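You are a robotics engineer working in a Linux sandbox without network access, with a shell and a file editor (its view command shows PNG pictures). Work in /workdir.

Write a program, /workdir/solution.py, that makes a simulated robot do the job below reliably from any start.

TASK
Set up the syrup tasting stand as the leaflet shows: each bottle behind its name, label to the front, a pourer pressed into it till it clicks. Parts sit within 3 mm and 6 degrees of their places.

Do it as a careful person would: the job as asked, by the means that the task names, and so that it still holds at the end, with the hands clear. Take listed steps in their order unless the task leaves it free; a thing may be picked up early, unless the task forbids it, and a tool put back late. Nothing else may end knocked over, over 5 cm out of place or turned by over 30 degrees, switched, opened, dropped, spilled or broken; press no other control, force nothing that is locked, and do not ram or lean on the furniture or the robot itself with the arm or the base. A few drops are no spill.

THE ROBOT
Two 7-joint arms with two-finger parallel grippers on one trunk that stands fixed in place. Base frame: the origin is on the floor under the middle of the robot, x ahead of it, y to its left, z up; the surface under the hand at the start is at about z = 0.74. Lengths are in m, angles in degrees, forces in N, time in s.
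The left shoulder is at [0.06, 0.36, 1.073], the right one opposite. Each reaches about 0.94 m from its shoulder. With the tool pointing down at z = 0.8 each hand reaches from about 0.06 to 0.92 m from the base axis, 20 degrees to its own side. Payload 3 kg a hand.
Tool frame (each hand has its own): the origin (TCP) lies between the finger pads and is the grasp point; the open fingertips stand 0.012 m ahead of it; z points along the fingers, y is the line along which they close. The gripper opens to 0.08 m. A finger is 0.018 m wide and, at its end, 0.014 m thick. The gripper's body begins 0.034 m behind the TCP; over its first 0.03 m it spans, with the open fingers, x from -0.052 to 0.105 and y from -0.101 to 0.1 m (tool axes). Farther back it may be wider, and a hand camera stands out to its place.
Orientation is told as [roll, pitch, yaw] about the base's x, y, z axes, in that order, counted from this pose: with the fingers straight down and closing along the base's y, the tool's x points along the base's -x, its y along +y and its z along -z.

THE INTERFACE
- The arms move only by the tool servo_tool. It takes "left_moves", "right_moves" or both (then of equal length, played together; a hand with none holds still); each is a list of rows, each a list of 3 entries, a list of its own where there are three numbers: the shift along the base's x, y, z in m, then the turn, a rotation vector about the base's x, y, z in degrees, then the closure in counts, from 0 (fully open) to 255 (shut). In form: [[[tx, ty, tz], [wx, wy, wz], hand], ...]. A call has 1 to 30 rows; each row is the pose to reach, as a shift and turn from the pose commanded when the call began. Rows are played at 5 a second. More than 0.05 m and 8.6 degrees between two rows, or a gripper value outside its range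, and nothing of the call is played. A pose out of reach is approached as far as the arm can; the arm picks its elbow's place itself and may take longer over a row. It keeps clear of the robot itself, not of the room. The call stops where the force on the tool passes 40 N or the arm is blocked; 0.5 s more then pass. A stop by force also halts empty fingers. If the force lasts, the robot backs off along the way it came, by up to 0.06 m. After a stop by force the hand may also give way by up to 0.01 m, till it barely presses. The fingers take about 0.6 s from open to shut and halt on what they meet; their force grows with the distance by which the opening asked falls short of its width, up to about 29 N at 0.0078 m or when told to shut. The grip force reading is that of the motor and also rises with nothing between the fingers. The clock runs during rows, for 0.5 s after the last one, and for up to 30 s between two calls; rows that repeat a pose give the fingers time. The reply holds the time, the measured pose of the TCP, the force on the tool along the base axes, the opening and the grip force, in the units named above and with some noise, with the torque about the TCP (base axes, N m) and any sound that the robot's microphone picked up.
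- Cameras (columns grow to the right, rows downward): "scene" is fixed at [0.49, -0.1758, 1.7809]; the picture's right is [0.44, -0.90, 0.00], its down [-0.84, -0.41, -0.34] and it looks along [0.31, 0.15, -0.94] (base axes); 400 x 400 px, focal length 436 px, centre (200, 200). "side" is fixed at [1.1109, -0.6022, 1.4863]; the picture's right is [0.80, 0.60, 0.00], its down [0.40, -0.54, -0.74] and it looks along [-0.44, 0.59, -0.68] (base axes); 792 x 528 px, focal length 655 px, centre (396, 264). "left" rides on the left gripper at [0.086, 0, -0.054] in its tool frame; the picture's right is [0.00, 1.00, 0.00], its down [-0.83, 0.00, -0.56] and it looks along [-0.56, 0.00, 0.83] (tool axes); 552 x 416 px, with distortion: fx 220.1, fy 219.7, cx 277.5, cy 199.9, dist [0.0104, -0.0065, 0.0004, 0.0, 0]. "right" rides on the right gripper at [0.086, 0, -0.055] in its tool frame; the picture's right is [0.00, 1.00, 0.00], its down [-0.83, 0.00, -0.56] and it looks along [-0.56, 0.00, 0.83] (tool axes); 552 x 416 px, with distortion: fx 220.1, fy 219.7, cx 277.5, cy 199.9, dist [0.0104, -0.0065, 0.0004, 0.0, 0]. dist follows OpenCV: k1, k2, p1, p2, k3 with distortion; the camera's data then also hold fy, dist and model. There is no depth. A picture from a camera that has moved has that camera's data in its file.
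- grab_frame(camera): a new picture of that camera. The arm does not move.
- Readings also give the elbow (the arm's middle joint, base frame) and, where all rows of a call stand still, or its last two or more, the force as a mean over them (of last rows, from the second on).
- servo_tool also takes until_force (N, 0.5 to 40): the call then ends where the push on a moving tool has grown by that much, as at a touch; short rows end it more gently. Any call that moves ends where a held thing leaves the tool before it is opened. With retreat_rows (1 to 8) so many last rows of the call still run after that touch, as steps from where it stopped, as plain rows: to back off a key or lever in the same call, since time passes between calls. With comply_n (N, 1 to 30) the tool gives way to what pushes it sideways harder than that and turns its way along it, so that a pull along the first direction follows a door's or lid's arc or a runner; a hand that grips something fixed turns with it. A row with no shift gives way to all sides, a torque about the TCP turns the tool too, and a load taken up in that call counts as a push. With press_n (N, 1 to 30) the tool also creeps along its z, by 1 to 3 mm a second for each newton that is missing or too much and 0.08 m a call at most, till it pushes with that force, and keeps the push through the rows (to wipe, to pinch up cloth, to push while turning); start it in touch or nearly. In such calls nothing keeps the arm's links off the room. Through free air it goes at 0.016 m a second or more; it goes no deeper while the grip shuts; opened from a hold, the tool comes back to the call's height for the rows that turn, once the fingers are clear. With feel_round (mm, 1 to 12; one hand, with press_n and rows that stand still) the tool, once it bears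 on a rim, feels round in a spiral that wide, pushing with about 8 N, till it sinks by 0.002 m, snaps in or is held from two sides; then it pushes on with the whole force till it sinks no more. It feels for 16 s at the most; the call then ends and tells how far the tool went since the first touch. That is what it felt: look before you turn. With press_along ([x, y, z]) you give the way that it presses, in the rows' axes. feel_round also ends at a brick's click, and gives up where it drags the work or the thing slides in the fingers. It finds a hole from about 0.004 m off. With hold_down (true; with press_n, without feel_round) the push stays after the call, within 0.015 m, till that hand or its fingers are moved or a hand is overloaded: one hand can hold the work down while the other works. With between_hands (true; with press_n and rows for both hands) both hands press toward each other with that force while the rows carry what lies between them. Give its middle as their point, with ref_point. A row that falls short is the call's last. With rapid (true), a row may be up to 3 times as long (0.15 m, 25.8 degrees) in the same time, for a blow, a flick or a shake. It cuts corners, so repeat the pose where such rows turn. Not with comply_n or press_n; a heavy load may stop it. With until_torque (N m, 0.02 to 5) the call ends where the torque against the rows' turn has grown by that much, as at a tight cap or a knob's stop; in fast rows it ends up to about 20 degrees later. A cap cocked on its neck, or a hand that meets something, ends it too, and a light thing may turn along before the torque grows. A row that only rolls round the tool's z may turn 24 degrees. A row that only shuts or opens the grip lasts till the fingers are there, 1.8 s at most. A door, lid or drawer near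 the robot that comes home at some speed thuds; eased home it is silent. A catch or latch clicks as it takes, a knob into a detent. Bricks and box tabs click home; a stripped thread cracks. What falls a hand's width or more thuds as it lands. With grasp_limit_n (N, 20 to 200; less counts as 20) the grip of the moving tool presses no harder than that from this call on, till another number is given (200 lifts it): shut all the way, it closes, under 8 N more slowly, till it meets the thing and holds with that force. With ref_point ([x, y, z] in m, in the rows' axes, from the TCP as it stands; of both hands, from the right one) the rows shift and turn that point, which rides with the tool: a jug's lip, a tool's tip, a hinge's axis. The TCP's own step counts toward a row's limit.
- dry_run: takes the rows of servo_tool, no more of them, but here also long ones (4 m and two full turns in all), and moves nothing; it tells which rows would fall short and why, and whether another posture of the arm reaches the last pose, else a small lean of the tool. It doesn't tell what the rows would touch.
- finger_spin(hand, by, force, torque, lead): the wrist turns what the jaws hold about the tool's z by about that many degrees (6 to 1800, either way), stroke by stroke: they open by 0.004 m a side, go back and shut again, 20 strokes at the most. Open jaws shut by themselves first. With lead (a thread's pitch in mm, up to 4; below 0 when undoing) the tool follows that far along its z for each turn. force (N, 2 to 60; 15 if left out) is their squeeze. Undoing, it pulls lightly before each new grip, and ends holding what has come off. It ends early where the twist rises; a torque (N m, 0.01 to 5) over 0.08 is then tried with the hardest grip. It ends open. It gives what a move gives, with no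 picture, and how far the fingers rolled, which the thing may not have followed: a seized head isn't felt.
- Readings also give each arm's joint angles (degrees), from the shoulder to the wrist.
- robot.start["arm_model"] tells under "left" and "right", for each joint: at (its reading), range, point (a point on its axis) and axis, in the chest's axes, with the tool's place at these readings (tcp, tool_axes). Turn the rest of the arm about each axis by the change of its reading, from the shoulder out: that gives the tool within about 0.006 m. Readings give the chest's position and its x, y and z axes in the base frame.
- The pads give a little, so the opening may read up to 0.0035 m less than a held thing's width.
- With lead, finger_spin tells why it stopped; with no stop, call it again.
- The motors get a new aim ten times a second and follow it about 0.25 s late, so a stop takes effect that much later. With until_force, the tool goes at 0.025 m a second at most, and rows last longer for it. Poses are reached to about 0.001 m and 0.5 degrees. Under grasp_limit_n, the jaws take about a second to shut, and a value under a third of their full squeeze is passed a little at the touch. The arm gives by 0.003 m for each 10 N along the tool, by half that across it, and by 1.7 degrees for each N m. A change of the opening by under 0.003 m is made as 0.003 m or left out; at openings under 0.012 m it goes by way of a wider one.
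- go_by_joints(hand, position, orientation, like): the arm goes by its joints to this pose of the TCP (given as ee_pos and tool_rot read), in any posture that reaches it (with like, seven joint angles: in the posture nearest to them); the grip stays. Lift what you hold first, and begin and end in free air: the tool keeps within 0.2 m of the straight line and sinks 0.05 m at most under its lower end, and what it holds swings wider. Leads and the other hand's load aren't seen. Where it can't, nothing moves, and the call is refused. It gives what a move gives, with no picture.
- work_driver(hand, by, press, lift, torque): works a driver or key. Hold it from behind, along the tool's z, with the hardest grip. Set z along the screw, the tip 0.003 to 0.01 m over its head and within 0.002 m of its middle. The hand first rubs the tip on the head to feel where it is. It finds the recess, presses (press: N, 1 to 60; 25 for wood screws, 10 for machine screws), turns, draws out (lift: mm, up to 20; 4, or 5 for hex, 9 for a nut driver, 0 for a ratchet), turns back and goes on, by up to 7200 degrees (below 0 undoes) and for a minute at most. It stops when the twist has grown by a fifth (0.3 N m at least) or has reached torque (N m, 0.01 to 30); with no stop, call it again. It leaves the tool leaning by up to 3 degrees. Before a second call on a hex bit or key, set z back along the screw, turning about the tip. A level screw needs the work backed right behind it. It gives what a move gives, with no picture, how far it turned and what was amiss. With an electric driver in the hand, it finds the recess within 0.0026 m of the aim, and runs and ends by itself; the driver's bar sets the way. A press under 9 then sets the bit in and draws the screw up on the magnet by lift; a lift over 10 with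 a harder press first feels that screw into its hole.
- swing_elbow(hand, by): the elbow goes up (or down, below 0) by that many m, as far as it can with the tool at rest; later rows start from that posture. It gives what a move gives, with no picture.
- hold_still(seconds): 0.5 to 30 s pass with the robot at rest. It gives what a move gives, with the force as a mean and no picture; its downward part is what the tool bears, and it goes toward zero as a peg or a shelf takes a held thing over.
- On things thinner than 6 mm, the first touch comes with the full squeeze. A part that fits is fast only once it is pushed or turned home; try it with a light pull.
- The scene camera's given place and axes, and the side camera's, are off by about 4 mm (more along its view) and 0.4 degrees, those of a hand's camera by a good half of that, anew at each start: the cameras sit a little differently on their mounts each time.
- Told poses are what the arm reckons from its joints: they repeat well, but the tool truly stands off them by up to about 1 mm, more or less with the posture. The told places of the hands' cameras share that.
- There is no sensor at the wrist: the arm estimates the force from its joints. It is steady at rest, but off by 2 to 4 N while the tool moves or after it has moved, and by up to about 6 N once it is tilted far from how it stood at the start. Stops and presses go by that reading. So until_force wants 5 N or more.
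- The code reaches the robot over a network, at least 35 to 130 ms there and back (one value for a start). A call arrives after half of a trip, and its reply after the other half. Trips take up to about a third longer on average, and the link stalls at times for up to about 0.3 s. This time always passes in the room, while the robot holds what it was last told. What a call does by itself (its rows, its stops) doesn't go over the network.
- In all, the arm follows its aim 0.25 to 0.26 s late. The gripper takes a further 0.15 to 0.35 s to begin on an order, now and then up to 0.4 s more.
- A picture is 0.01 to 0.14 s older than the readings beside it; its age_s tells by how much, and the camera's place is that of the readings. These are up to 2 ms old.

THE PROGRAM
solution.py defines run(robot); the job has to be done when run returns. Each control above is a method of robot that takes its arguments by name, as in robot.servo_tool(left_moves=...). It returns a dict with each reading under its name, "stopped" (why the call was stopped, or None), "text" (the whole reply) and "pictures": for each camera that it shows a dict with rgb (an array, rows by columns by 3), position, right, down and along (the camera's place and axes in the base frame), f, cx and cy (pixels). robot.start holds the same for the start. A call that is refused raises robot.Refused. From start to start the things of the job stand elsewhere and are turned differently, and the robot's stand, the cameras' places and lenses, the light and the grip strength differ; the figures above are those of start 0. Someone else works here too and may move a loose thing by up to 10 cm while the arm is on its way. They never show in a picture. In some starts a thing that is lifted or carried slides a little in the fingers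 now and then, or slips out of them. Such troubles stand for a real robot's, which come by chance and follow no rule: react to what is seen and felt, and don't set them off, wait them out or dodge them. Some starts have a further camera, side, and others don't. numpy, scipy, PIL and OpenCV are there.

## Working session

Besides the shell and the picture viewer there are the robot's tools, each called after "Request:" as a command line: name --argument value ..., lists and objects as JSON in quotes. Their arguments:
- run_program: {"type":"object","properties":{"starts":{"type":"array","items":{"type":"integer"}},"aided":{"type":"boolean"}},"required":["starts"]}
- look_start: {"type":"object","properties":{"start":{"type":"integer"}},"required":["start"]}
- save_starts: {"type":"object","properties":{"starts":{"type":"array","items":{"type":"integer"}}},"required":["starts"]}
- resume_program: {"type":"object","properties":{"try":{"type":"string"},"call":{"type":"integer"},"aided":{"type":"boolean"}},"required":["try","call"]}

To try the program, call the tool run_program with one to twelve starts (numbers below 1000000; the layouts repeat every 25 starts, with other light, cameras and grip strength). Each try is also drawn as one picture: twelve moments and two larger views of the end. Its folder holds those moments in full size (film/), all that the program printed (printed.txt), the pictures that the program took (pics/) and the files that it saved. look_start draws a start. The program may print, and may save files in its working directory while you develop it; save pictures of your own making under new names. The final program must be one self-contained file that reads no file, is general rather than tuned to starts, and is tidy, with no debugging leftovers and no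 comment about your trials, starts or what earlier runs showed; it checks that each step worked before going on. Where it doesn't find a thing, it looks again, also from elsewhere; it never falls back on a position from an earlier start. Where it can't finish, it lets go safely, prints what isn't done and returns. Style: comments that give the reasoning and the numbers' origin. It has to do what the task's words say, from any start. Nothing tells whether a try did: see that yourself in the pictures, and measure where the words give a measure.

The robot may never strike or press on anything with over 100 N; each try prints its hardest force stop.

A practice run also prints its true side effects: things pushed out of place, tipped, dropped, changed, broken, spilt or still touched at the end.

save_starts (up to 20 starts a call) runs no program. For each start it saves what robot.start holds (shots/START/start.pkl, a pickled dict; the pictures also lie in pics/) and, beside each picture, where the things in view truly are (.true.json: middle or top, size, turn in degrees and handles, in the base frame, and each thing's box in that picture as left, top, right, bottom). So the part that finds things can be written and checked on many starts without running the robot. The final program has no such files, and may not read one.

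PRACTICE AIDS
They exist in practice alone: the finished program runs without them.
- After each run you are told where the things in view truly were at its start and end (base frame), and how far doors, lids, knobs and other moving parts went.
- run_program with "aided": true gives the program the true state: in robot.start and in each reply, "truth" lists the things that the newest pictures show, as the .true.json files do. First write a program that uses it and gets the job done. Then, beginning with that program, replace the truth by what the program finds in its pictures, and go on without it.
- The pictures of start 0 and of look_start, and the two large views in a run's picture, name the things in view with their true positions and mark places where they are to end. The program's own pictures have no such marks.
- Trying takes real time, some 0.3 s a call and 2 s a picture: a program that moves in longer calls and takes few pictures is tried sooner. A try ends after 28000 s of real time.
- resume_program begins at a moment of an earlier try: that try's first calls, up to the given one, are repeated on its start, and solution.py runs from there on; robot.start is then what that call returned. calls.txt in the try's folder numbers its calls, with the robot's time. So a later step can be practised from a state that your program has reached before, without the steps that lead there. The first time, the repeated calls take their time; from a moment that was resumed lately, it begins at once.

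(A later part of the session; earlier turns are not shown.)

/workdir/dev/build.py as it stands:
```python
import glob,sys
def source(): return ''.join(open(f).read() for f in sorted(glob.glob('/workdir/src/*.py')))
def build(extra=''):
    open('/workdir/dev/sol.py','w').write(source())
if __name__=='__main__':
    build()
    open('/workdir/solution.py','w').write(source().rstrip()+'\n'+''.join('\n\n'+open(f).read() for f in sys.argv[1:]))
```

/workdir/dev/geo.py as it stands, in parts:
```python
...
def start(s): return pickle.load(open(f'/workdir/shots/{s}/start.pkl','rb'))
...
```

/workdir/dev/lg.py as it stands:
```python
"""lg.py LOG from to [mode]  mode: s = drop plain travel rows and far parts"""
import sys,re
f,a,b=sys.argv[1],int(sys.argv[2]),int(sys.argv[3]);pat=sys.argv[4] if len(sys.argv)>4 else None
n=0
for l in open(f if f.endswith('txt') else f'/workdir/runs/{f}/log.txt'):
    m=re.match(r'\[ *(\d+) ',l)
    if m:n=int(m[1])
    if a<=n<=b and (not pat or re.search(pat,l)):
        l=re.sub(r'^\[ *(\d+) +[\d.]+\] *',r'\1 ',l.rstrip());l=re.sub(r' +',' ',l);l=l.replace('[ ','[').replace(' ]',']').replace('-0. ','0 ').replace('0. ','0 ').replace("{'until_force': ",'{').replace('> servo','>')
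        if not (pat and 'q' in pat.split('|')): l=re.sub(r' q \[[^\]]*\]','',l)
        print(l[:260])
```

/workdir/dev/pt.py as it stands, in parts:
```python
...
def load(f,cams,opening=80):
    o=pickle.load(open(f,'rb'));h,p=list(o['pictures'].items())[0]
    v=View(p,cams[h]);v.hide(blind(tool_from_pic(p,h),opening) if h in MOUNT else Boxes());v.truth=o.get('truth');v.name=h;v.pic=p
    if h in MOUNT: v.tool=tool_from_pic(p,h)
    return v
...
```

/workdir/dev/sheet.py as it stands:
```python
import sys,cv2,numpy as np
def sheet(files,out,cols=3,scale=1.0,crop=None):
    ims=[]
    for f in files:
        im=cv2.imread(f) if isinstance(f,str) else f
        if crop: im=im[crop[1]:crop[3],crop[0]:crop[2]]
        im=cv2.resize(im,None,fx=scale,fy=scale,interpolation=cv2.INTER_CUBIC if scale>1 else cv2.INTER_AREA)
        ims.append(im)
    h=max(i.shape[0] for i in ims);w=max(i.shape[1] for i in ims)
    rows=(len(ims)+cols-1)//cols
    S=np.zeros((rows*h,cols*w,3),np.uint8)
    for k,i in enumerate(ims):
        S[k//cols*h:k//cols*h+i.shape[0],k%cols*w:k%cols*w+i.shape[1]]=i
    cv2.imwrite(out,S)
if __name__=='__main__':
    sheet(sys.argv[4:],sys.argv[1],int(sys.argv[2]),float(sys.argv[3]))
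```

```bash
cd /workdir && python3 dev/lg.py 014_start31 138 150 '' | cut -c1-260; python3 dev/lg.py 014_start33 162 170 'servo|hold' | cut -c1-260;  python3 dev/lg.py 014_start37 22 34 'servo|hold' | cut -c1-260; python3 dev/lg.py 014_start43 172 181 'servo|hold' | cut -c1-260; python3 dev/lg.py 014_start44 120 129 'servo|hold' | cut -c1-260
```

```text
138 look #28 left (567.1,-21.0,893.1 y39.7 l19.9) open 79.8
138 fit 1v #28:
 base d[-0.3 0.2 0.][0 0 -0.1] n1008 s0.54 E[18. -22.2 0.7] 0.4 t0
 lemon bottle d[0.6 -5.4 0.][0 0 -2.3] n48 s0.81 E[5.6 -0.2 -0.] -2.3 t0
 mint bottle d[-0.3 -0.2 -0.][0 0 -0.] n36 s0.78 E[-0.2 1. -0.] 0.1 t0
 grape bottle d[-0.9 2.8 -0.][0 0 -8.6] n126 s0.76 E[1.5 0.7 0.] -6.7 t0
 caramel bottle d[-0.6 -1.1 0.][0 0 2.2] n125 s0.94 E[-1.7 1. 0.] -1.1 t0
 pourer block d[-1. -0.8 0.][0 0 -0.4] n84 s0.83 E[-1.3 0.3 0.] 0.0 t0
 post block d[-0.5 -0.4 -0.][0 0 -0.4] n204 s0.83 E
 sign rest d[-0.8 -0.2 -0.][0 0 -0.] n131 s0.94 E
138 fit 1v #28: base d[-0.3 0.2 0.][0 0 -0.1] n1008 s0.54 E[18. -22.2 0.7] 0.4 t0
138 fit 1v #28: base d[-0.3 0.2 0.][0 0 -0.1] n1008 s0.54 E[18. -22.2 0.7] 0.4 t0
138 fit 1v #28: base d[1.7 0.2 0.][0 0 -0.1] n1008 s0.50 E[24.4 -29.9 0.7] 0.4 t0
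138 fit 1v #28: base d[-2.3 0.1 -0.][0 0 -0.1] n1008 s0.55 E[11.7 -14.5 0.7] 0.4 t0
138 fit 1v #28: base d[-0.3 -7.8 0.][0 0 -0.1] n1008 s0.54 E[18. -22.2 0.7] 0.4 t0
138 fit 1v #28: base d[-0.3 8.2 0.][0 0 -0.1] n1008 s0.54 E[18. -22.2 0.7] 0.4 t0
138 fit 1v #28:
 base d[-0.3 0.2 0.][0 0 -0.] n1004 s0.55 E[18.1 -22.2 0.7] 0.4 t0
 drip grid d[-0.3 0.9 0.][0 0 -0.] n534 s0.65 E[-1. 1.6 -2.] 0.4 t2
138 fit 2v #28:
 base d[-2. -0.2 0.][0 0 0.] n2116 s0.73 E[16.6 -20.8 0.7] 0.4 t0
 drip grid d[0.7 -0.9 2.6][1. -1.6 -0.3] n1159 s0.93 E[-1.5 0.6 0.6] 0.1 t2
138 = None 3.0s
138 = None 5.7s
138 find_lost
138 advance .
138 slide_base
138 base_way
138 = None 3.9s
138 = False 3.9s
138 fill left caramel bottle G(0.0,0.0,69.0 y0.0 l10.0)w38.5 turn 0 cost 0.4
138 take left caramel bottle G(0.0,0.0,69.0 y0.0 l10.0)w38.5
139 > l 22r [717.5 225.3 874.4] [0 -11.3 -110.] F [-1.2 0 -0.9] w79.8
140 > l 5r [741.8 265. 871.6] [-0.2 -10.2 -134.4] F [-0.4 0 -1.9] w79.8
141 > swing l 0r {'by': 0.2} [741.8 264.5 871.5] [-0.1 -10.2 -134.3] F [-0.2 0.9 -0.4] w79.8
142 look #29 left (741.5,264.9,871.5 y-134.2 l10.2) open 79.8
142 fit 1v #29:
 base d[3.4 -0.2 0.][0 0 0.] n699 s0.50 E[18.7 -23.6 0.7] 0.5 t0
 lemon bottle d[-0.3 -0.2 0.][0 0 -2.7] n136 s0.82 E[0.3 -0.4 -0.] -2.7 t0
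 grape bottle d[0.5 0.5 -0.][0 0 0.3] n36 s0.36 E[-0.8 -0.8 0.] 2.3 t0
 caramel bottle d[-2.4 0.2 0.][0 0 0.9] n132 s0.55 E[0.4 1.4 0.] -2.4 t0
 pourer block d[1.1 -0.6 0.][0 0 1.] n55 s0.91 E
 post block d[-0.1 -0.3 -0.][0 0 -0.7] n207 s0.67 E
 sign rest d[0.5 0.2 -0.][0 0 -0.] n127 s0.72 E[-0.8 0.4 -0.] -0.5 t0
142 fit 1v #29: caramel bottle d[-1.9 0.1 0.][0 0 0.2] n132 s0.56 E[0 1. 0.] -3.1 t0
142 fit 1v #29: caramel bottle d[-2.4 0.7 0.][0 0 3.3] n131 s0.56 E[0.8 1. 0.] -0.0 t0
142 fit 1v #29: caramel bottle d[-10.3 0.6 0.][0 0 2.9] n131 s0.53 E[0.7 1. 0.] -0.4 t0
142 fit 1v #29: caramel bottle d[5.5 0.3 0.][0 0 1.4] n132 s0.55 E[0.6 1.4 0.] -1.9 t0
142 fit 1v #29: caramel bottle d[-2.3 -7.4 0.][0 0 3.] n131 s0.53 E[0.7 1. 0.] -0.3 t0
142 fit 1v #29: caramel bottle d[0.1 3.4 0.][0 0 -1.5] n133 s0.05 E[-4.7 2.9 0.] -4.8 t0
142 fit 1v #29: caramel bottle d[-1.9 0.1 0.][0 0 0.2] n132 s0.56 E[0 1. 0.] -3.1 t0
143 > l 3r [741.6 267. 872.4] [0.3 -9.9 -134.4] F [-0.4 -0.2 0.2] w52.0
144 > l 1r [741.6 266.9 872.4] [0.2 -9.9 -134.4] F [-0.3 -0.2 0.2] w52.0
145 > l 15r {7.0} [742.2 267.6 809.] [0.2 -9.9 -134.4] F [0.9 -1. -1.3] w52.0
146 > l 1r [742.2 267.6 809.] [0.3 -9.9 -134.4] F [0.4 -1.7 -1.7] w39.1
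146 = (742.0,267.0,872.0 y-134.1 l10.0) 0.6s
147 > l 10r [741.9 266.9 869.6] [0.3 -9.8 -134.4] F [-0.3 1.3 -1.4] w19.3 stopped in row 9 (left hand): the held thing left the tool; the commanded pose is now the measured one
148 ! the caramel bottle slipped out of the fingers
148 ! the caramel bottle slipped out of the fingers
148 look_at . . .
149 > l 22r [752.8 265.9 886.] [-0.2 -0.1 0.] F [-1.1 -0.8 -1.3] w0.0
150 > l 1r [752.8 266. 886.] [-0.2 -0.1 0.] F [-1.2 -0.8 -1.3] w80.0
163 > l 3r [737.9 247.3 872.2] [0.1 -10 -139.5] F [0.5 0.1 -0.9] w52.2
164 > l 1r [737.8 247.2 872.2] [0.1 -10 -139.5] F [0.4 0.2 -0.9] w52.2
165 > l 15r {7.0} [737.9 247.5 809.3] [0.1 -10 -139.5] F [1.4 -0.2 1.5] w52.2
166 > l 1r [738.1 247.3 809.6] [-0.2 -9.8 -139.4] F [1.6 0.3 1.5] w38.5
167 > l 10r [738.1 246.9 872.4] [-0.2 -9.7 -139.4] F [0.4 0.4 -0.6] w28.3 stopped in row 10 (left hand): the held thing left the tool; the commanded pose is now the measured one
169 > l 9r [726.8 247.4 885.8] [0.1 0 -180.] F [0.9 0.2 -0.2] w0.0
170 > l 1r [726.9 247.1 885.7] [0.1 0 -179.9] F [0.9 -1.3 -0.3] w79.8
23 > r 11r [845.1 -138.9 866.5] [-0.2 -20 64.7] F [0.2 -0.1 -1.8] w80.0
25 > r 4r [843.7 -138.6 790.5] [0.1 -20.2 64.6] F [1.2 -0.5 -0.6] w80.0
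27 > r 3r [844.2 -138. 790.3] [0.1 -20.2 64.6] F [0.9 -0.9 -0.7] w41.9
28 > r 1r [844.3 -138. 790.4] [0.1 -20.2 64.6] F [0.9 -0.9 -0.8] w41.9
29 > r 8r {7.0} [844.5 -137.7 762.6] [0.1 -20.2 64.6] F [1.7 -0.2 0.2] w41.9
30 > r 1r [844.5 -137.8 762.7] [0.1 -20.2 64.6] F [1.7 -0.3 0.3] w29.3
31 > r 6r [844.4 -138.4 790.4] [0.2 -20.1 64.6] F [1.9 0.2 -2.7] w29.3
32 > r 7r [844.8 -138.5 928.3] [0.2 -20.2 64.5] F [1. -0.7 -1.1] w0.0 stopped in row 5 (right hand): the held thing left the tool; the commanded pose is now the measured one
34 > r 11r [814.1 -84.1 917.1] [0.2 -20.1 -0.1] F [0.8 -0.7 -0.9] w0.0
173 > l 3r [774.4 398.6 871.1] [0 0.3 32.3] F [2.6 -0.3 0.3] w52.0
174 > l 1r [774.4 398.7 871.3] [0 0.3 32.4] F [2.7 -0.4 0.2] w52.0
175 > l 15r {7.0} [774.2 398.7 808.6] [0 0.3 32.4] F [0.9 0.3 0.9] w52.0
176 > l 1r [774.1 398.8 808.7] [0 0.3 32.7] F [0.7 0.2 0.4] w38.7
177 > l 10r [774.3 399.1 871.4] [0 0.3 32.7] F [2.4 1. -1.2] w38.7
178 > l 7r [777.6 392. 1034.1] [0 0.4 41.] F [1.9 0.3 -2.] w38.7
179 > l 11r [736.8 262.8 1029.3] [0.4 0.4 20.1] F [2.1 0.6 0.1] w0.0 stopped in row 5 (left hand): the held thing left the tool; the commanded pose is now the measured one heard: thud
181 > l 6r [747.1 263.7 885.8] [0 0.1 0.] F [0.9 -0.2 0.1] w0.0
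120 > l 3r [706.1 376.2 872.] [0.3 -9.8 -23.2] F [0.4 -0.4 -2.5] w52.0
121 > l 1r [706.1 376.2 872.] [0.2 -9.8 -23.2] F [0.4 -0.4 -2.5] w52.0
122 > l 15r {7.0} [706. 376.2 809.] [0.2 -9.8 -23.2] F [0.5 -0.8 -0.5] w52.0
123 > l 1r [706. 376.3 809.3] [0.2 -9.8 -23.2] F [-0.1 -0.6 0.1] w38.5
124 > l 10r [706. 376. 872.2] [0.2 -9.8 -23.2] F [0.6 0.2 -3.9] w38.5
125 > l 9r [694.8 349. 1004.4] [0.2 -9.6 -74.5] F [0.7 1. -4.5] w38.5
126 > l 10r [664.6 62. 1001.3] [0.1 -9.9 -91.6] F [0 1.6 -4.3] w38.5
127 > l 6r [640.1 23.2 890.6] [-0.1 -9.5 -88.8] F [0.2 -0.9 -2.1] w0.0 stopped in row 4 (left hand): the held thing left the tool; the commanded pose is now the measured one heard: thud
129 > l 16r [650.9 24. 885.6] [-0.2 -0.1 0.1] F [0.6 -0.2 -1.2] w0.0
```

```bash
cd /workdir && cat dev/kin.py dev/geo.py dev/pt.py && python3 - <<'E'
import pickle,numpy as np
np.set_printoptions(precision=4,suppress=True,linewidth=200)
s=pickle.load(open('shots/0/start.pkl','rb'))
for h in('left','right'):
    m=s['arm_model'][h]
    for k in m: print(h,k,np.array(m[k]).round(4).tolist())
E
```

```text
import numpy as np,pickle
from scipy.spatial.transform import Rotation as Rot
from scipy.optimize import least_squares
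class Arm:
    def __init__(s,m,chest=(0,0,1.073)):
        s.at=np.array(m['at']);s.rng=np.array(m['range']);s.pt=np.array(m['point'])+chest;s.ax=np.array(m['axis'])
        s.ax/=np.linalg.norm(s.ax,axis=1)[:,None]
        s.tcp=np.array(m['tcp'])+chest;s.R=Rot.from_matrix(np.array(m['tool_axes']).T).as_matrix()
    def fk(s,q):
        R=np.eye(3);t=np.zeros(3);P=[];A=[]
        for i in range(7):
            P.append(R@s.pt[i]+t);A.append(R@s.ax[i])
            Ri=Rot.from_rotvec(s.ax[i]*np.radians(q[i]-s.at[i])).as_matrix()
            t=R@(s.pt[i]-Ri@s.pt[i])+t;R=R@Ri
        return R@s.tcp+t,R@s.R,np.array(P),np.array(A)
    def ik(s,p,R,q0=None):
        q0=s.at if q0 is None else q0
        def f(q):
            a,b,_,_=s.fk(q)
            return np.r_[(a-p)*1000,Rot.from_matrix(b@R.T).as_rotvec()*200,(q[2])*0.003]
        r=least_squares(f,np.clip(q0,s.rng[:,0]+1,s.rng[:,1]-1),bounds=(s.rng[:,0],s.rng[:,1]))
        return r.x,np.linalg.norm(r.fun[:6])
def arms(start):
    d=pickle.load(open(f'/workdir/shots/{start}/start.pkl','rb'))
    return {h:Arm(d['arm_model'][h]) for h in('left','right')}
import numpy as np,cv2,pickle,json,glob
from scipy.spatial.transform import Rotation as Rot
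def Rz(d): return Rot.from_euler('z',d,degrees=True).as_matrix()
def proj(c,P):
    Q=(P-c['position'])@np.array([c['right'],c['down'],c['along']]).T
    x=Q[...,0]/Q[...,2];y=Q[...,1]/Q[...,2]
    if 'dist' in c:
        k1,k2,p1,p2,k3=c['dist'];r2=x*x+y*y;k=1+k1*r2+k2*r2*r2
        x,y=x*k+2*p1*x*y+p2*(r2+2*x*x),y*k+p1*(r2+2*y*y)+2*p2*x*y
    return np.stack([c['cx']+c['f']*x,c['cy']+c.get('fy',c['f'])*y],-1)
def rect(c,o,ex,ey,w,h,res):
    u,v=np.meshgrid(np.arange(-w/2,w/2,res),np.arange(h/2,-h/2,-res))
    uv=proj(c,np.array(o)+u[...,None]*ex+v[...,None]*ey).astype(np.float32)
    return cv2.remap(np.ascontiguousarray(c['rgb'][...,::-1]),uv[...,0],uv[...,1],cv2.INTER_CUBIC)
def truth(s):
    T={}
    for f in glob.glob(f'/workdir/shots/{s}/pics/*.true.json'):
        for t in json.load(open(f))['things']: T[(t['name'],tuple(t['centre']))]=t
    return list(T.values())
def start(s): return pickle.load(open(f'/workdir/shots/{s}/start.pkl','rb'))
def ruled(c,o,ex,ey,w,h,res,step=0.01):
    im=rect(c,o,np.array(ex,float),np.array(ey,float),w,h,res)
    ov=im.copy()
    for k in range(-50,51):
        x=int(round((w/2+k*step)/res));y=int(round((h/2+k*step)/res))
        col=(0,0,255) if k==0 else (255,255,0) if k%5==0 else (255,128,0)
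        cv2.line(ov,(x,0),(x,9999),col,1);cv2.line(ov,(0,y),(9999,y),col,1)
    return cv2.addWeighted(im,.7,ov,.3,0)
import sys;sys.path.insert(0,'/workdir/dev')
import build;build.build()
import sol
from sol import *
import pickle,time,glob
from sheet import sheet
np.set_printoptions(precision=2,suppress=True,linewidth=200)
MOUNT={'left':(85.5,0,-54.3),'right':(85.6,0,-55.5)}
def tool_from_pic(p,h):
    Ct=np.array([[0,1,0],[-0.8268,0,-0.5625],[-0.5625,0,0.8268]]).T
    R=np.array([p['right'],p['down'],p['along']]).T@Ct.T
    T=np.eye(4);T[:3,:3]=R;T[:3,3]=1000*p['position']-R@MOUNT[h];return T
def blind(tool,opening):
    return (finger_boxes(opening)+BODY_EDGE).grown(1.5).at(tool)
def load(f,cams,opening=80):
    o=pickle.load(open(f,'rb'));h,p=list(o['pictures'].items())[0]
    v=View(p,cams[h]);v.hide(blind(tool_from_pic(p,h),opening) if h in MOUNT else Boxes());v.truth=o.get('truth');v.name=h;v.pic=p
    if h in MOUNT: v.tool=tool_from_pic(p,h)
    return v
def newcams(): return {'left':Camera(2.5,.25),'right':Camera(2.5,.25),'scene':Camera(5,.4),'side':Camera(5,.4)}
def shape_of(n):
    if 'bottle' in n: return bottle_shape(n.split()[0])
    return {'tasting stand base':base_shape,'sign post':post_shape,'drip grid':grid_shape,'tasting sign':sign_shape,'syrup pourer':pourer_shape,
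     'pourer block':lambda:wooden_block(140,90,20),'sign rest':lambda:wooden_block(120,44,20),'post block':lambda:wooden_block(130,50,24)}[n]()
def true_parts(views):
    T={}
    for v in views:
        for t in v.truth: T[t['name'],tuple(np.round(t['centre'],2))]=t
    P=[]
    for t in T.values():
        c=np.array(t['centre'])*1000;z=t['foot_top_z'][0]*1000
        p=Part(t['name'],shape_of(t['name']),standing(c[0],c[1],z,t['yaw']))
        if 'syrup' in t['name']: p.local=p.local@frame((0,.5,0))
        p.true=p.local.copy();P.append(p)
    return P
def draw(v,parts,scale=2,reach=2,only=None,flip=True):
    im=cv2.resize(np.clip(v.rgb[...,::-1]*200,0,255).astype(np.uint8),None,fx=scale,fy=scale,interpolation=cv2.INTER_CUBIC)
    parts=[p for p in parts if p.known]
    for p in only or parts:
        pts,g,off,cl=v.edges(p,together(o.boxes.grown(1) for o in parts if o is not p),reach)
        if not len(pts): continue
        for uv,o,c in zip(v.pixels(pts),off,cl):
            col=(0,255,0) if abs(o)<1 and c>.3 else (0,0,255) if c>.3 else (255,128,0)
            cv2.circle(im,tuple(int(round(x*16)) for x in (uv+.5)*scale-.5),14,col,-1,cv2.LINE_AA,4)
    return np.ascontiguousarray(im[::-1,::-1]) if flip else im
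def survey(s,cams,names='l0 l1 l2 l3 l4 r0 r1 r2 r3 r4'):
    return [load(f'/workdir/runs/009_start{s}/{n}.pkl',cams) for n in names.split()]
STARTS=(0,1,2,3,4,6,8,9,11,12,13,16)
def calibrated(s):
    f=f'/tmp/cal{s}.pkl'
    cams=newcams();V=survey(s,cams);P=true_parts(V);hc=[cams['left'],cams['right']]
    try:
        c,L=pickle.load(open(f,'rb'))
        for a,b in zip(hc,c):a.correction=b
        for p,l in zip(P,L):p.local=l
    except FileNotFoundError:
        fit(V,P,{p:ON_TABLE for p in P},hc,noise=4)
        pickle.dump(([c.correction for c in hc],[p.local for p in P]),open(f,'wb'))
    return cams,V,P
left at [18.72, 7.8, 5.05, 116.41, -0.83, 55.79, 24.12]
left range [[-164.0, 164.0], [-99.0, 99.0], [-164.0, 164.0], [6.0, 174.0], [-164.0, 164.0], [-33.0, 179.0], [-209.0, 119.0]]
left point [[0.06, 0.36, 0.0], [0.06, 0.36, 0.0], [0.1006, 0.3462, 0.3131], [0.1754, 0.3132, 0.3019], [0.5079, 0.1651, 0.1544], [0.5079, 0.1651, 0.1544], [0.5883, 0.1291, 0.0475]]
left axis [[0.0, 0.0, -1.0], [0.321, 0.9471, 0.0], [-0.1286, 0.0436, -0.9907], [0.4023, 0.9154, -0.0119], [-0.7546, 0.339, 0.5618], [0.4098, 0.9122, 0.0], [-0.0005, 0.0002, 1.0]]Traceback (most recent call last):
  File "<stdin>", line 6, in <module>
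numpy._core._exceptions._UFuncOutputCastingError: Cannot cast ufunc 'multiply' output from dtype('float64') to dtype('bool') with casting rule 'same_kind'
```

```bash
cd /workdir && python3 dev/rv.py v/a.png 3 0.8 014_start31 30 31 32 014_start33 31 32 33 014_start37 13 14 15 014_start43 42 43 44 014_start44 28 29 30
```

```text
(no output)
```

View /workdir/v/a.png

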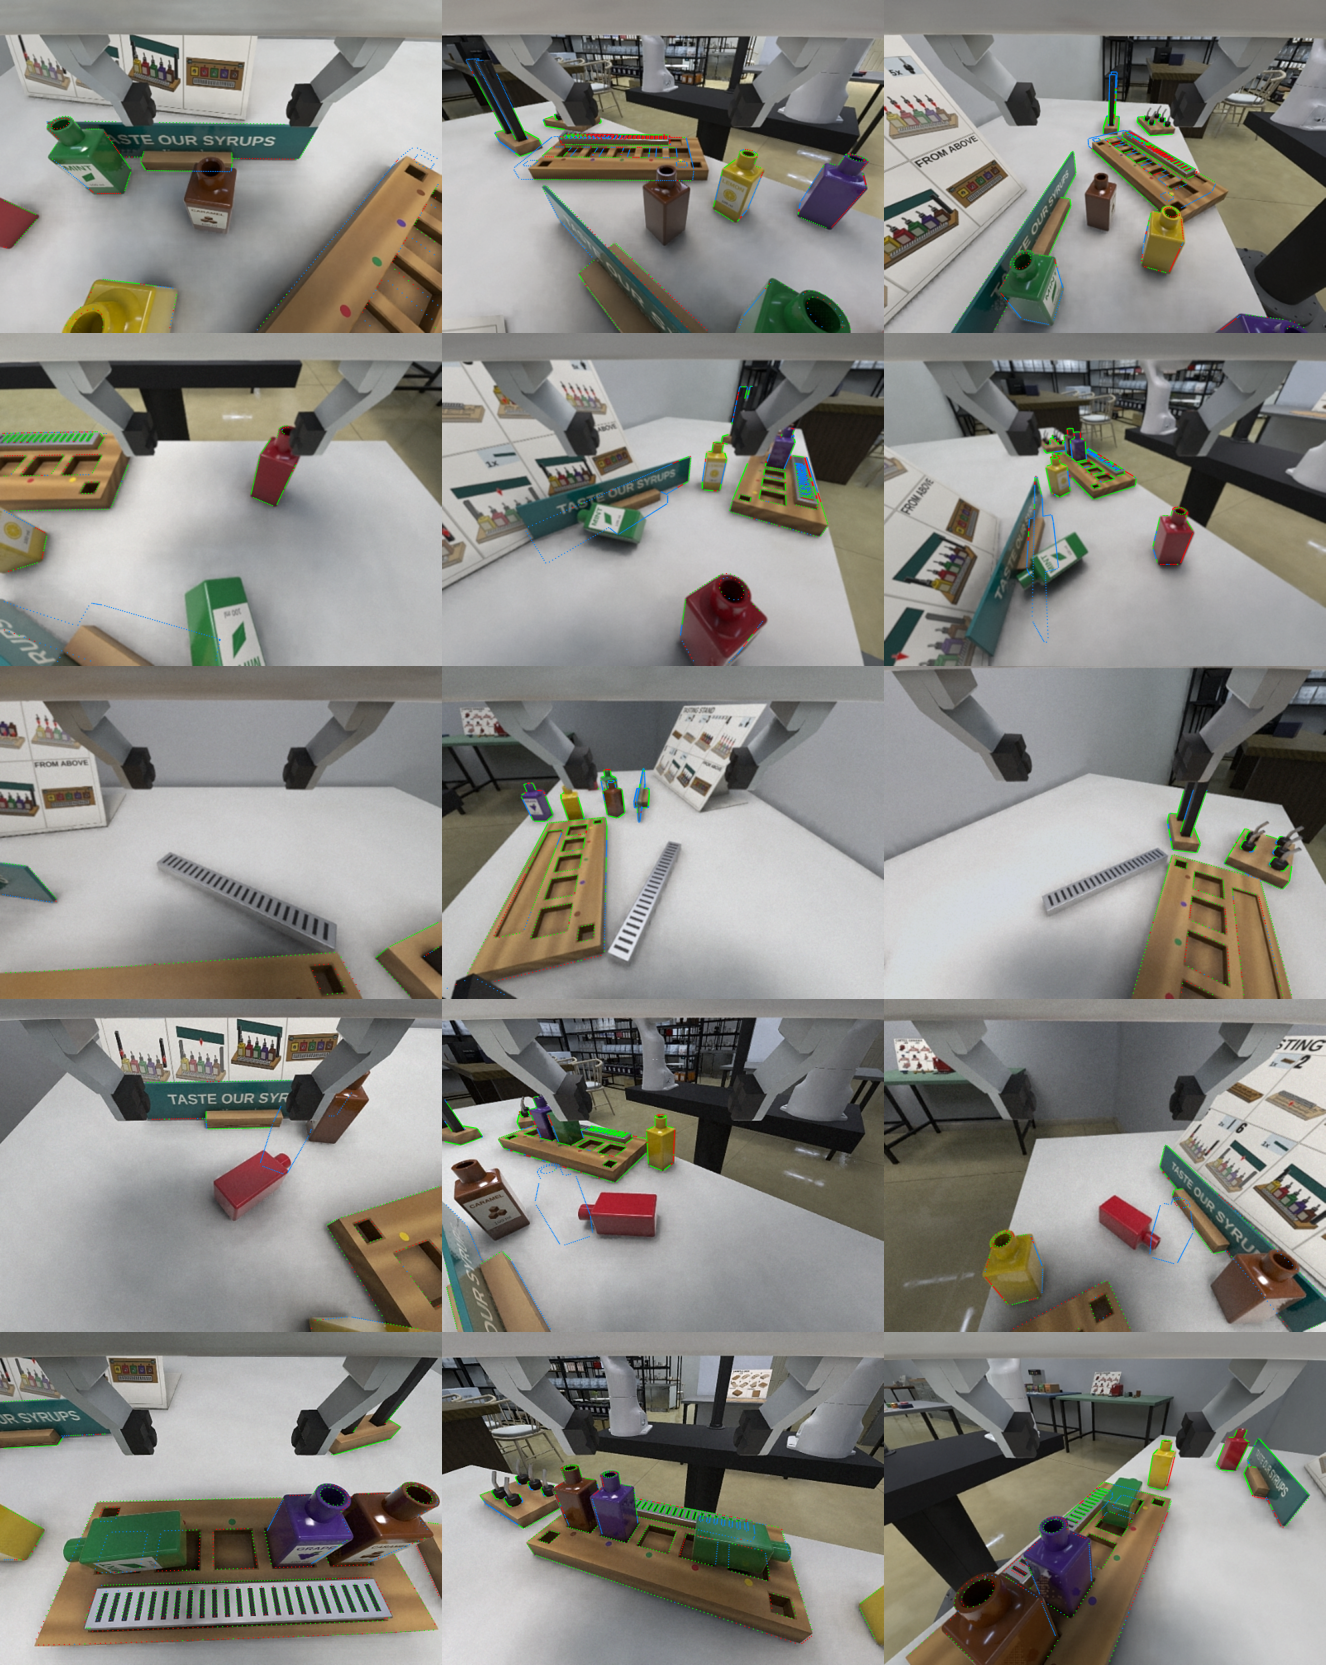

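```bash
cd /workdir && python3 dev/lg.py 014_start31 40 125 '^\[.*(base|look #|>|!)' | cut -c1-170 | head -120
```

```text
40 look #15 right (582.8,90.1,790.9 y93.6 l0.2) open 80.0
41 > r 3r [583.2 90.3 790.] [-0.1 0.1 94.] F [-0.1 -1.2 1.4] w42.1
42 > r 1r [583.2 90.3 790.1] [-0.1 0.1 94.] F [-0.1 -1. 1.4] w42.1
43 > r 9r {7.0} [582.6 90.6 759.8] [-0.1 0.2 94.] F [0.3 -1.1 -0.5] w42.1
44 > r 1r [582.4 90.2 759.9] [-0.2 -0.1 94.] F [-0.2 -0.4 0.7] w29.4
45 > r 6r [582.8 90.8 790.] [-0.2 0 94.] F [1.5 -0.5 -2.] w29.4
46 > r 5r [582.9 90 889.6] [-0.1 0 94.] F [0.7 -1.1 -0.8] w29.4
47 > r 16r [631.2 -460.2 890.1] [0 -0.2 89.9] F [0.9 0 -0.8] w29.2
48 > r 5r [631.3 -460 781.8] [0 -0.2 89.9] F [-0.3 0.4 -0.9] w29.2
49 look #16 right (631.0,-460.2,782.0 y90.0 l0.2) open 29.2
50 > r 5r {7.0} [630.8 -458.5 767.3] [0 -0.2 89.9] F [0.1 -0.4 -0.9] w29.2
51 > r 8r {7.0} [631.8 -459.1 763.9] [0 -0.1 90.] F [1.3 -1.1 -0.5] w29.2 stopped in row 7 (right hand): the force on the tool changed by as much as was asked; the comman
52 > r 1r [631.8 -459.1 763.8] [0 -0.1 90.] F [1.3 -1.3 -0.4] w42.1
53 > r 5r [631.3 -459.3 793.1] [0 -0.1 90.] F [0.8 -1. -0.4] w42.1
53 take left base G(-84.0,6.0,29.4 y-90.0 l10.0)w15
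54 > r 7r [611.5 -465.4 896.2] [0.1 0.1 53.8] F [0 -1.4 -0.1] w42.1
55 > r 10r [529.1 -559.4 1050.2] [0 0 0.] F [0.9 -1.1 -0.4] w42.1
56 > l 18r [727.9 10.3 866.7] [0 10 -76.2] F [-1.1 1.1 -2.4] w80.0
57 look #17 left (727.5,11.0,866.6 y-76.1 l10.0) open 80.0
57 fit 1v #17: base d[0.3 0.5 -0.][0 0 0.1] n535 s0.69 E[-0.5 0.6 0.7] 0.6 t0
57 fit 1v #17: base d[0.3 0.5 -0.][0 0 0.1] n535 s0.68 E[-0.5 0.6 0.7] 0.6 t0
57 fit 1v #17: base d[2.5 0.5 -0.][0 0 0.1] n524 s0.44 E[9.4 3. 0.7] 0.6 t0
57 fit 1v #17: base d[8.3 0.5 -0.][0 0 0.1] n535 s0.68 E[-0.5 0.6 0.7] 0.6 t0
57 fit 1v #17: base d[0.3 -7.5 -0.][0 0 0.1] n535 s0.68 E[-0.5 0.6 0.7] 0.6 t0
57 fit 1v #17: base d[0.2 0.5 -0.][0 0 0.1] n536 s0.30 E[1.3 -7.2 0.7] 0.6 t0
57 fit 1v #17: base d[0.3 0.5 -0.][0 0 0.1] n535 s0.69 E[-0.5 0.6 0.7] 0.6 t0
58 > l 4r [727.8 11.1 800.3] [0.1 9.9 -76.7] F [0 2.6 -0.9] w80.0
59 look #18 left (727.8,11.4,800.3 y-76.6 l10.0) open 80.0
59 fit 1v #18: base d[0.3 0.4 -0.][0 0 0.] n368 s0.57 E[-0.3 1. 0.7] 0.6 t0
59 fit 1v #18: base d[0.3 0.4 -0.][0 0 0.] n368 s0.58 E[-0.3 1. 0.7] 0.6 t0
59 fit 1v #18: base d[3.7 0.4 0.][0 0 0.] n353 s0.40 E[10.7 3.8 0.7] 0.7 t0
59 fit 1v #18: base d[-0.5 0.4 0.][0 0 0.] n380 s0.42 E[-8.8 -1. 0.7] 0.6 t0
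59 fit 1v #18: base d[0.4 -7.6 -0.][0 0 0.] n366 s0.58 E[-0.2 1. 0.7] 0.6 t0
59 fit 1v #18: base d[0.4 0.5 -0.][0 0 0.] n357 s0.22 E[1.7 -6.6 0.7] 0.6 t0
59 fit 1v #18: base d[0.3 0.4 -0.][0 0 0.] n368 s0.57 E[-0.3 1. 0.7] 0.6 t0
60 > l 3r [727.9 11.2 800.] [-0.4 10.1 -76.7] F [0.8 2. -1.4] w26.9
61 > l 1r [727.9 11.2 800.1] [-0.4 10.1 -76.7] F [0.8 2. -1.5] w26.9
62 > l 9r {7.0} [727.7 11.6 769.4] [-0.4 10.1 -76.7] F [-0.4 1.4 -0.8] w26.9
63 > l 1r [727.7 11.6 769.5] [-0.4 10 -76.7] F [-0.4 1.6 -0.2] w15.0
64 > l 3r [727.6 11.9 770.7] [-0.6 10.1 -76.7] F [1. 2.2 -5.4] w15.0
65 > l 5r {15} [726.5 19.1 771.1] [-0.4 10.2 -82.2] F [0.3 0.8 -3.3] w15.0
66 > l 4r {15} [726. 27.5 771.] [-0.7 10.3 -88.] F [0.7 3.6 -3.4] w15.0
67 > l 5r {15} [726.9 36.9 771.3] [-0.4 10.3 -93.8] F [1.8 2.8 -3.] w15.0
68 > l 5r {15} [728.8 45.9 771.6] [-0.6 10.2 -99.9] F [-0.1 2.4 -2.5] w15.0
69 > l 5r {15} [732.2 53.9 772.1] [-0.4 10.2 -105.7] F [0 1.7 -2.1] w15.0
70 > l 5r {15} [735. 61.8 772.2] [-0.3 9.9 -111.9] F [-0.4 1.3 1.6] w15.4
71 > l 6r {15} [727.7 82.5 771.9] [-0.7 10.1 -117.8] F [1. 1.8 -1.1] w15.0
72 > l 6r {15} [732.8 100.5 771.3] [-0.6 10.1 -124.3] F [2.2 -0.6 -3.4] w15.0
73 > l 6r {15} [726.1 118.9 772.3] [-0.4 10.2 -130.3] F [0.9 -1.1 -2.7] w14.7
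74 > l 6r {15} [721.2 137.4 771.8] [-0.7 10.2 -136.2] F [0.3 0.3 -1.6] w15.0
75 > l 5r {15} [709.2 147.9 772.2] [-0.5 10.2 -136.6] F [1.8 -4. -0.8] w14.7
76 > l 5r {15} [697. 159.9 772.] [-0.5 10.2 -136.5] F [1.1 -2.6 -1.2] w14.7
77 > l 4r {15} [685.8 161.8 772.2] [-0.5 10.3 -136.1] F [2.7 0.7 -1.3] w14.7
78 > l 4r {15} [673.2 161.4 772.2] [-0.5 10.3 -136.2] F [4.5 0.8 -3.4] w14.7
79 > l 4r {15} [661.8 161.9 772.] [-0.5 10.3 -136.1] F [3. 1. -1.] w15.0
80 > l 5r {15} [656.1 166.1 772.3] [-0.4 10.1 -141.7] F [2.4 -0.2 -0.8] w15.6
81 > l 4r {15} [652. 161.8 772.3] [-0.7 10.2 -147.4] F [2.1 5.6 -0.8] w16.8
82 > l 3r [652. 161.8 772.3] [-0.8 10.2 -147.3] F [-2.4 8.6 6.3] w16.8
82 release left base G(-84.0,6.0,29.4 y-90.0 l10.0)w15
83 > l 1r [651.9 161.7 772.3] [-0.7 10.2 -146.6] F [0.7 -0.5 0.] w27.4
84 > l 5r [651.6 158.9 800.1] [-0.6 10.2 -148.6] F [1. 0.4 -2.] w27.4
85 > l 5r [651.2 159. 887.2] [-0.7 10.1 -148.6] F [0.5 0.5 -0.4] w27.4
86 > swing l 0r {'by': 0.2} [651.2 159. 887.4] [-0.6 10.1 -148.6] F [0.7 0.8 -2.] w27.4
87 > l 22r [632.5 81.6 886.9] [-0.3 -13.7 -14.1] F [-0.8 -0.9 -1.2] w27.4
88 > l 7r [627.2 61.6 887.2] [0.1 -19.9 19.9] F [-1.7 0 -0.8] w27.4
89 > l 3r [627.3 61.6 887.4] [0.1 -19.9 19.8] F [-1.7 -0.1 -0.8] w27.4
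90 > l 1r [627.2 61.5 887.3] [0.1 -19.9 19.8] F [-1.8 0 -0.7] w79.8
91 look #19 left (626.7,62.2,887.1 y19.9 l19.9) open 79.8
91 fit 1v #19: base d[0.3 3.2 -0.][0 0 6.6] n608 s0.70 E[-2.4 0.1 0.7] -0.5 t0
91 fit 1v #19: base d[0.4 3.4 -0.][0 0 6.9] n608 s0.74 E[-2.2 0.2 0.7] -0.3 t0
91 fit 1v #19: base d[-7.6 -0.1 -0.][0 0 2.3] n608 s0.23 E[-5.1 -1.8 0.7] -4.8 t0
91 fit 1v #19: base d[8.4 3.4 -0.][0 0 6.8] n608 s0.72 E[-2.2 0.1 0.7] -0.4 t0
91 fit 1v #19: base d[-0.7 -0.9 -0.][0 0 4.8] n608 s0.38 E[0.3 3. 0.7] -2.3 t0
91 fit 1v #19: base d[0.4 2. -0.][0 0 2.5] n608 s0.25 E[-10.1 -4.9 0.7] -4.7 t0
91 fit 1v #19: base d[0.3 3.2 -0.][0 0 6.6] n608 s0.70 E[-2.4 0.1 0.7] -0.5 t0
92 > l 16r [530.3 559.3 1049.8] [-0.3 0 0.] F [-1.3 0 -0.7] w79.8
93 > r 16r [660.1 -28.7 935.8] [-0.2 -19.7 80.1] F [0.9 -2.1 0.] w42.1
94 > r 1r [660.2 -28.9 935.9] [-0.2 -19.7 80.1] F [1. -2.3 0.] w80.0
95 look #20 right (659.7,-29.0,936.0 y80.1 l19.7) open 80.0
95 fit 1v #20: base d[0.9 0.4 -0.][0 0 0.3] n608 s0.82 E[-1.5 -0.3 0.7] -0.2 t0
95 fit 1v #20: base d[0.9 0.4 -0.][0 0 0.3] n608 s0.82 E[-1.5 -0.3 0.7] -0.2 t0
95 fit 1v #20: base d[-7.1 0.4 -0.][0 0 0.3] n608 s0.82 E[-1.5 -0.3 0.7] -0.2 t0
95 fit 1v #20: base d[8.9 0.4 -0.][0 0 0.3] n608 s0.82 E[-1.5 -0.3 0.7] -0.2 t0
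95 fit 1v #20: base d[0.9 -7.6 -0.][0 0 0.3] n608 s0.82 E[-1.5 -0.3 0.7] -0.2 t0
95 fit 1v #20: base d[0.9 8.4 -0.][0 0 0.3] n608 s0.82 E[-1.5 -0.3 0.7] -0.2 t0
95 fit 1v #20: base d[0.9 0.4 -0.][0 0 0.3] n608 s0.82 E[-1.5 -0.3 0.7] -0.2 t0
95 fit 2v #20: base d[-0.3 -0.1 -0.][0 0 -0.] n1216 s0.77 E[-1.7 -0.1 0.7] -0.3 t0
95 slide_base
95 base_way
95 take left base G(-28.0,6.0,28.0 y90.0 l0.0)w15
96 > r 16r [530.4 -560.6 1049.5] [0.1 -0.3 -0.1] F [-0.8 -0.6 0.6] w80.0
97 > l 15r [683.2 113.7 866.8] [0.1 0 39.7] F [1.1 2.2 -1.3] w79.8
98 look #21 left (682.8,114.2,866.8 y39.8 l0.1) open 79.8
98 fit 1v #21: base d[0 0.7 -0.][0 0 -0.1] n600 s0.72 E[-1.2 0.3 0.7] -0.3 t0
98 fit 1v #21: base d[0 0.7 -0.][0 0 -0.1] n600 s0.71 E[-1.2 0.3 0.7] -0.3 t0
98 fit 1v #21: base d[2.2 0.8 -0.][0 0 -0.] n593 s0.41 E[5.4 -7.5 0.7] -0.3 t0
98 fit 1v #21: base d[-2.3 0.8 -0.][0 0 -0.] n606 s0.41 E[-7.7 8.3 0.7] -0.3 t0
98 fit 1v #21: base d[0 -7.3 -0.][0 0 -0.1] n600 s0.71 E[-1.2 0.3 0.7] -0.3 t0
98 fit 1v #21: base d[0 0.4 -0.][0 0 -0.] n596 s0.33 E[-7.6 -5.1 0.7] -0.3 t0
98 fit 1v #21: base d[0 0.7 -0.][0 0 -0.1] n600 s0.72 E[-1.2 0.3 0.7] -0.3 t0
99 > l 4r [684.3 115.6 800.3] [-0.1 -0.3 39.7] F [0.6 0.3 -1.4] w79.8
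100 look #22 left (683.7,116.1,800.2 y39.8 l0.3) open 79.8
100 fit 1v #22: base d[-1.5 0.4 0.][0 0 0.7] n464 s0.05 E[26.2 -12.3 0.7] 0.3 t0
100 fit 1v #22: base d[-3.7 0.6 0.][0 0 1.1] n463 s0.05 E[24.9 -10.5 0.7] 0.8 t0
100 fit 1v #22: base d[-0.7 1.1 -0.][0 0 -0.1] n439 s0.06 E[32.3 -18.7 0.7] -0.4 t0
100 fit 1v #22: base d[-0.8 -0.2 0.][0 0 1.5] n467 s0.07 E[21.1 -7.1 0.7] 1.1 t0
100 fit 1v #22: base d[-1.3 -1.3 0.][0 0 1.9] n463 s0.06 E[31.1 -8.4 0.7] 1.5 t0
100 fit 1v #22: base d[0.5 -5. 0.][0 0 -0.] n442 s0.48 E[17.2 -22.5 0.7] -0.3 t0
100 fit 1v #22: base d[2.6 0 0.][0 0 -0.] n440 s0.50 E[18.8 -24.5 0.7] -0.3 t0
101 > l 3r [676.3 104.1 799.9] [-0.1 0.1 39.4] F [0.8 0.2 -0.2] w79.8
102 look #23 left (675.7,104.7,800.0 y39.5 l0.1) open 79.8
102 fit 1v #23: base d[0.5 0.3 -0.][0 0 -0.1] n459 s0.34 E[19.4 -24.7 0.7] -0.4 t0
102 fit 1v #23: base d[0.6 0.3 -0.][0 0 -0.1] n459 s0.34 E[19.4 -24.7 0.7] -0.4 t0
102 fit 1v #23: base d[2.8 0.2 -0.][0 0 -0.1] n435 s0.31 E[25.9 -32.6 0.7] -0.4 t0
102 fit 1v #23: base d[2.1 0.3 -0.][0 0 -0.1] n466 s0.34 E[15.2 -19.7 0.7] -0.4 t0
102 fit 1v #23: base d[0.6 -5.5 -0.][0 0 -0.1] n459 s0.18 E[21.1 -23.3 0.7] -0.4 t0
102 fit 1v #23: base d[0.5 -0.5 0.][0 0 -0.1] n454 s0.14 E[12.6 -30.3 0.7] -0.5 t0
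102 fit 1v #23: base d[0.5 0.3 -0.][0 0 -0.1] n459 s0.34 E[19.4 -24.7 0.7] -0.4 t0
103 > l 3r [676.6 104.9 800.2] [-0.1 0.2 39.8] F [0.6 2.7 0.5] w27.4
104 > l 1r [676.7 105. 800.2] [-0.1 0.2 39.8] F [0.6 2.7 0.6] w27.4
```

```bash
cd /workdir && python3 dev/lg.py 014_start43 20 108 'caramel|look #|!|find|fill|take' | cut -c1-150 | head -110
```

```text
20 look #9 right (659.8,-30.1,1000.2 y15.0 l0.4) open 80.1
22 look #10 right (660.0,-29.6,1000.0 y105.3 l0.3) open 80.1
22 find base .
22 find base .
22 find drip grid .
22 find lemon bottle .
22 find rose bottle .
22 find mint bottle .
22 find grape bottle .
22 find caramel bottle .
22 fit 10v #10: caramel bottle d[-1.8 2.1 0.][0 0 -6.4] n848 s0.73 E[0.4 -1. 0.] 178.6 t0
22 find pourer block .
22 find post block .
22 find sign rest .
22 find leaflet .
 caramel bottle d[0 0.2 0.][0 0 0.1] n845 s0.73 E[0.2 -0.9 0.] 178.7 t0
22 find_lost .
22 find_label lemon bottle .
27 look #11 left (570.3,164.1,865.9 y0.0 l0.0) open 80.1
 caramel bottle d[0.7 -1.2 0.][0 0 -0.8] n44 s0.16 E[1.6 -0.8 0.] 177.9 t0
27 find_label rose bottle .
27 find_label mint bottle .
27 find_label grape bottle .
27 find_label caramel bottle .
27 read_label caramel bottle .
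27 find_lost
27 fill right drip grid G(0.0,0.0,20.0 y180.0 l0.0)w29.4 turn 0 cost 0.0
27 take right drip grid G(0.0,0.0,20.0 y180.0 l0.0)w29.4
31 look #12 right (638.1,-73.6,866.5 y96.5 l0.0) open 80.1
33 look #13 right (637.5,-74.2,790.7 y96.4 l0.0) open 80.1
42 look #14 right (744.2,-35.9,807.6 y99.5 l0.5) open 29.4
51 look #15 left (715.7,-31.5,892.5 y-0.1 l20.2) open 80.1
 caramel bottle d[-0.4 -0.8 0.][0 0 3.9] n117 s0.59 E[-0.4 -0.2 0.] 2.6 t0
55 look #16 right (716.0,-128.5,941.3 y60.1 l19.9) open 80.1
 caramel bottle d[0.8 -1.2 -0.][0 0 1.] n100 s0.98 E[-1.2 -1.1 0.] -0.3 t0
55 find_lost
55 take right base G(28.0,6.0,29.4 y90.0 l10.0)w15
57 look #17 right (796.9,-54.6,867.0 y9.5 l10.2) open 80.1
 caramel bottle d[0.9 -0.2 0.][0 0 -4.2] n42 s0.98 E[-0.4 -1.7 0.] -5.5 t0
59 look #18 right (797.7,-55.3,800.4 y9.6 l10.0) open 80.1
59 ! something has been moved
59 ! something has been moved
59 ! something has been moved
59 find_lost
64 look #19 left (848.8,225.7,958.0 y-0.1 l20.0) open 80.1
 caramel bottle d[-0.5 -1.4 0.][0 0 -2.] n88 s0.38 E[-0.8 0.2 0.] -3.3 t0
67 look #20 left (850.9,323.1,1008.8 y-60.1 l20.1) open 80.1
 caramel bottle d[-1. -0.6 0.][0 0 0.2] n131 s0.63 E[0.2 0.2 0.] -1.1 t0
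67 find sign rest .
67 take right base G(28.0,6.0,29.4 y90.0 l10.0)w15
70 look #21 right (796.8,-55.4,866.4 y9.9 l9.6) open 80.1
 caramel bottle d[1.5 0.2 -0.][0 0 -4.1] n43 s0.98 E[-0.3 -2.4 0.] -5.4 t0
72 look #22 right (797.8,-55.1,800.5 y9.5 l10.3) open 80.1
72 ! something has been moved
72 ! something has been moved
72 ! something has been moved
72 find_lost
77 look #23 left (848.5,224.9,957.6 y-0.1 l19.8) open 80.1
 caramel bottle d[-0.3 -1.3 0.][0 0 -1.8] n89 s0.38 E[-0.8 -0.1 0.] -3.1 t0
80 look #24 left (849.8,323.3,1008.2 y-59.7 l20.2) open 80.1
 caramel bottle d[-1.2 -0.6 -0.][0 0 -0.2] n131 s0.63 E[0.3 0.4 0.] -1.5 t0
80 find sign rest .
80 take right base G(28.0,6.0,29.4 y90.0 l10.0)w15
83 look #25 right (797.0,-55.4,866.9 y9.8 l9.9) open 80.1
 caramel bottle d[1.5 0.2 -0.][0 0 -4.1] n45 s0.98 E[-0.3 -2.4 0.] -5.4 t0
85 look #26 right (797.5,-55.1,800.0 y9.8 l10.1) open 80.1
85 ! something has been moved
85 ! something has been moved
85 ! something has been moved
85 find_lost
91 look #27 left (852.8,244.1,958.7 y-20.3 l19.7) open 80.1
 caramel bottle d[0 -1. -0.][0 0 0.2] n125 s0.22 E[-0.7 -0.5 0.] -1.2 t0
94 look #28 left (819.4,153.6,1008.0 y40.3 l20.1) open 80.1
 caramel bottle d[0.3 -0.6 0.][0 0 3.8] n124 s0.79 E[-0.5 -1. 0.] 2.5 t0
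94 find sign rest .
94 take right base G(28.0,6.0,29.4 y90.0 l10.0)w15
97 look #29 right (796.9,-54.5,866.9 y9.8 l9.9) open 80.1
 caramel bottle d[1.2 0.1 0.][0 0 -4.2] n43 s0.98 E[-0.2 -2.1 0.] -5.5 t0
99 look #30 right (798.1,-55.4,799.6 y9.8 l9.9) open 80.1
99 ! something has been moved
99 ! something has been moved
99 ! something has been moved
99 find_lost
104 look #31 left (849.8,225.2,958.2 y0.1 l19.9) open 80.1
 caramel bottle d[-0.4 -1.5 0.][0 0 -2.] n85 s0.40 E[-0.9 0.1 0.] -3.3 t0
107 look #32 left (850.1,323.2,1007.9 y-60.3 l20.1) open 80.1
 caramel bottle d[-1.2 -0.7 0.][0 0 1.] n130 s0.62 E[0.1 0.4 0.] -0.3 t0
107 find sign rest .
107 take right base G(28.0,6.0,29.4 y-90.0 l10.0)w15
```

```bash
cd /workdir && python3 dev/lg.py 014_start43 107 192 'caramel|look #|!|find|fill|take' | grep -v "fit 1v #[0-9]*: base" | cut -c1-150 | head -70; python3 dev/rv.py v/a.png 2 1.2 014_start43 18 35 36 37 014_start31 21 22
```

```text
107 look #32 left (850.1,323.2,1007.9 y-60.3 l20.1) open 80.1
 caramel bottle d[-1.2 -0.7 0.][0 0 1.] n130 s0.62 E[0.1 0.4 0.] -0.3 t0
107 find sign rest .
107 take right base G(28.0,6.0,29.4 y-90.0 l10.0)w15
111 look #33 right (797.5,-55.4,867.5 y-170.6 l10.0) open 80.1
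 caramel bottle d[-0.2 -0.1 0.][0 0 0.1] n19 s0.53 E[0.3 -0.7 0.] -1.2 t0
113 look #34 right (797.9,-55.5,799.7 y-170.2 l10.0) open 80.1
135 look #35 left (631.1,-32.5,893.0 y0.2 l20.1) open 80.1
 caramel bottle d[-1.4 0.4 0.][0 0 1.] n122 s0.61 E[1.2 0.1 0.] -0.3 t0
139 look #36 right (632.2,-127.8,942.1 y60.0 l20.4) open 79.6
 caramel bottle d[-0.4 -0.4 -0.][0 0 2.3] n125 s0.95 E[0 -0.4 0.] 1.0 t0
139 find_lost
139 fill left grape bottle G(0.0,0.0,69.0 y0.0 l10.0)w38.5 turn 0 cost 0.4
139 take left grape bottle G(0.0,0.0,69.0 y0.0 l10.0)w38.5
142 look #37 left (689.0,201.4,871.9 y-89.9 l9.7) open 80.1
 caramel bottle d[-0.1 -1.1 -0.][0 0 0.9] n134 s0.49 E[-0.8 -0.3 0.] -0.4 t0
151 look #38 left (723.6,-80.8,856.8 y-73.9 l10.6) open 38.5
155 find_lost
155 fill left mint bottle G(0.0,0.0,69.0 y0.0 l0.0)w38.5 turn 0 cost 0.0
155 take left mint bottle G(0.0,0.0,69.0 y0.0 l0.0)w38.5
157 look #39 left (755.1,265.0,871.4 y-105.9 l0.2) open 79.6
 caramel bottle d[-1.2 0 -0.][0 0 0.7] n84 s0.32 E[0.8 0.1 0.] -0.6 t0
166 look #40 left (707.5,-27.0,857.9 y-74.0 l0.8) open 38.5
170 find_lost
170 fill left rose bottle G(0.0,0.0,69.0 y0.0 l0.0)w38.5 turn 0 cost 0.0
170 take left rose bottle G(0.0,0.0,69.0 y0.0 l0.0)w38.5
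172 look #41 left (773.6,399.8,872.3 y31.9 l0.2) open 80.1
 caramel bottle d[-0.5 -1.3 -0.][0 0 0.4] n19 s0.32 E[-0.8 0.1 0.] -0.9 t0
180 ! the rose bottle slipped out of the fingers
180 ! the rose bottle slipped out of the fingers
180 ! the rose bottle slipped out of the fingers
183 look #42 left (746.6,264.3,885.8 y0.1 l0.0) open 79.6
187 look #43 left (780.1,299.6,917.6 y-139.9 l19.9) open 79.6
192 look #44 right (716.6,153.0,966.7 y80.2 l20.0) open 79.6
```

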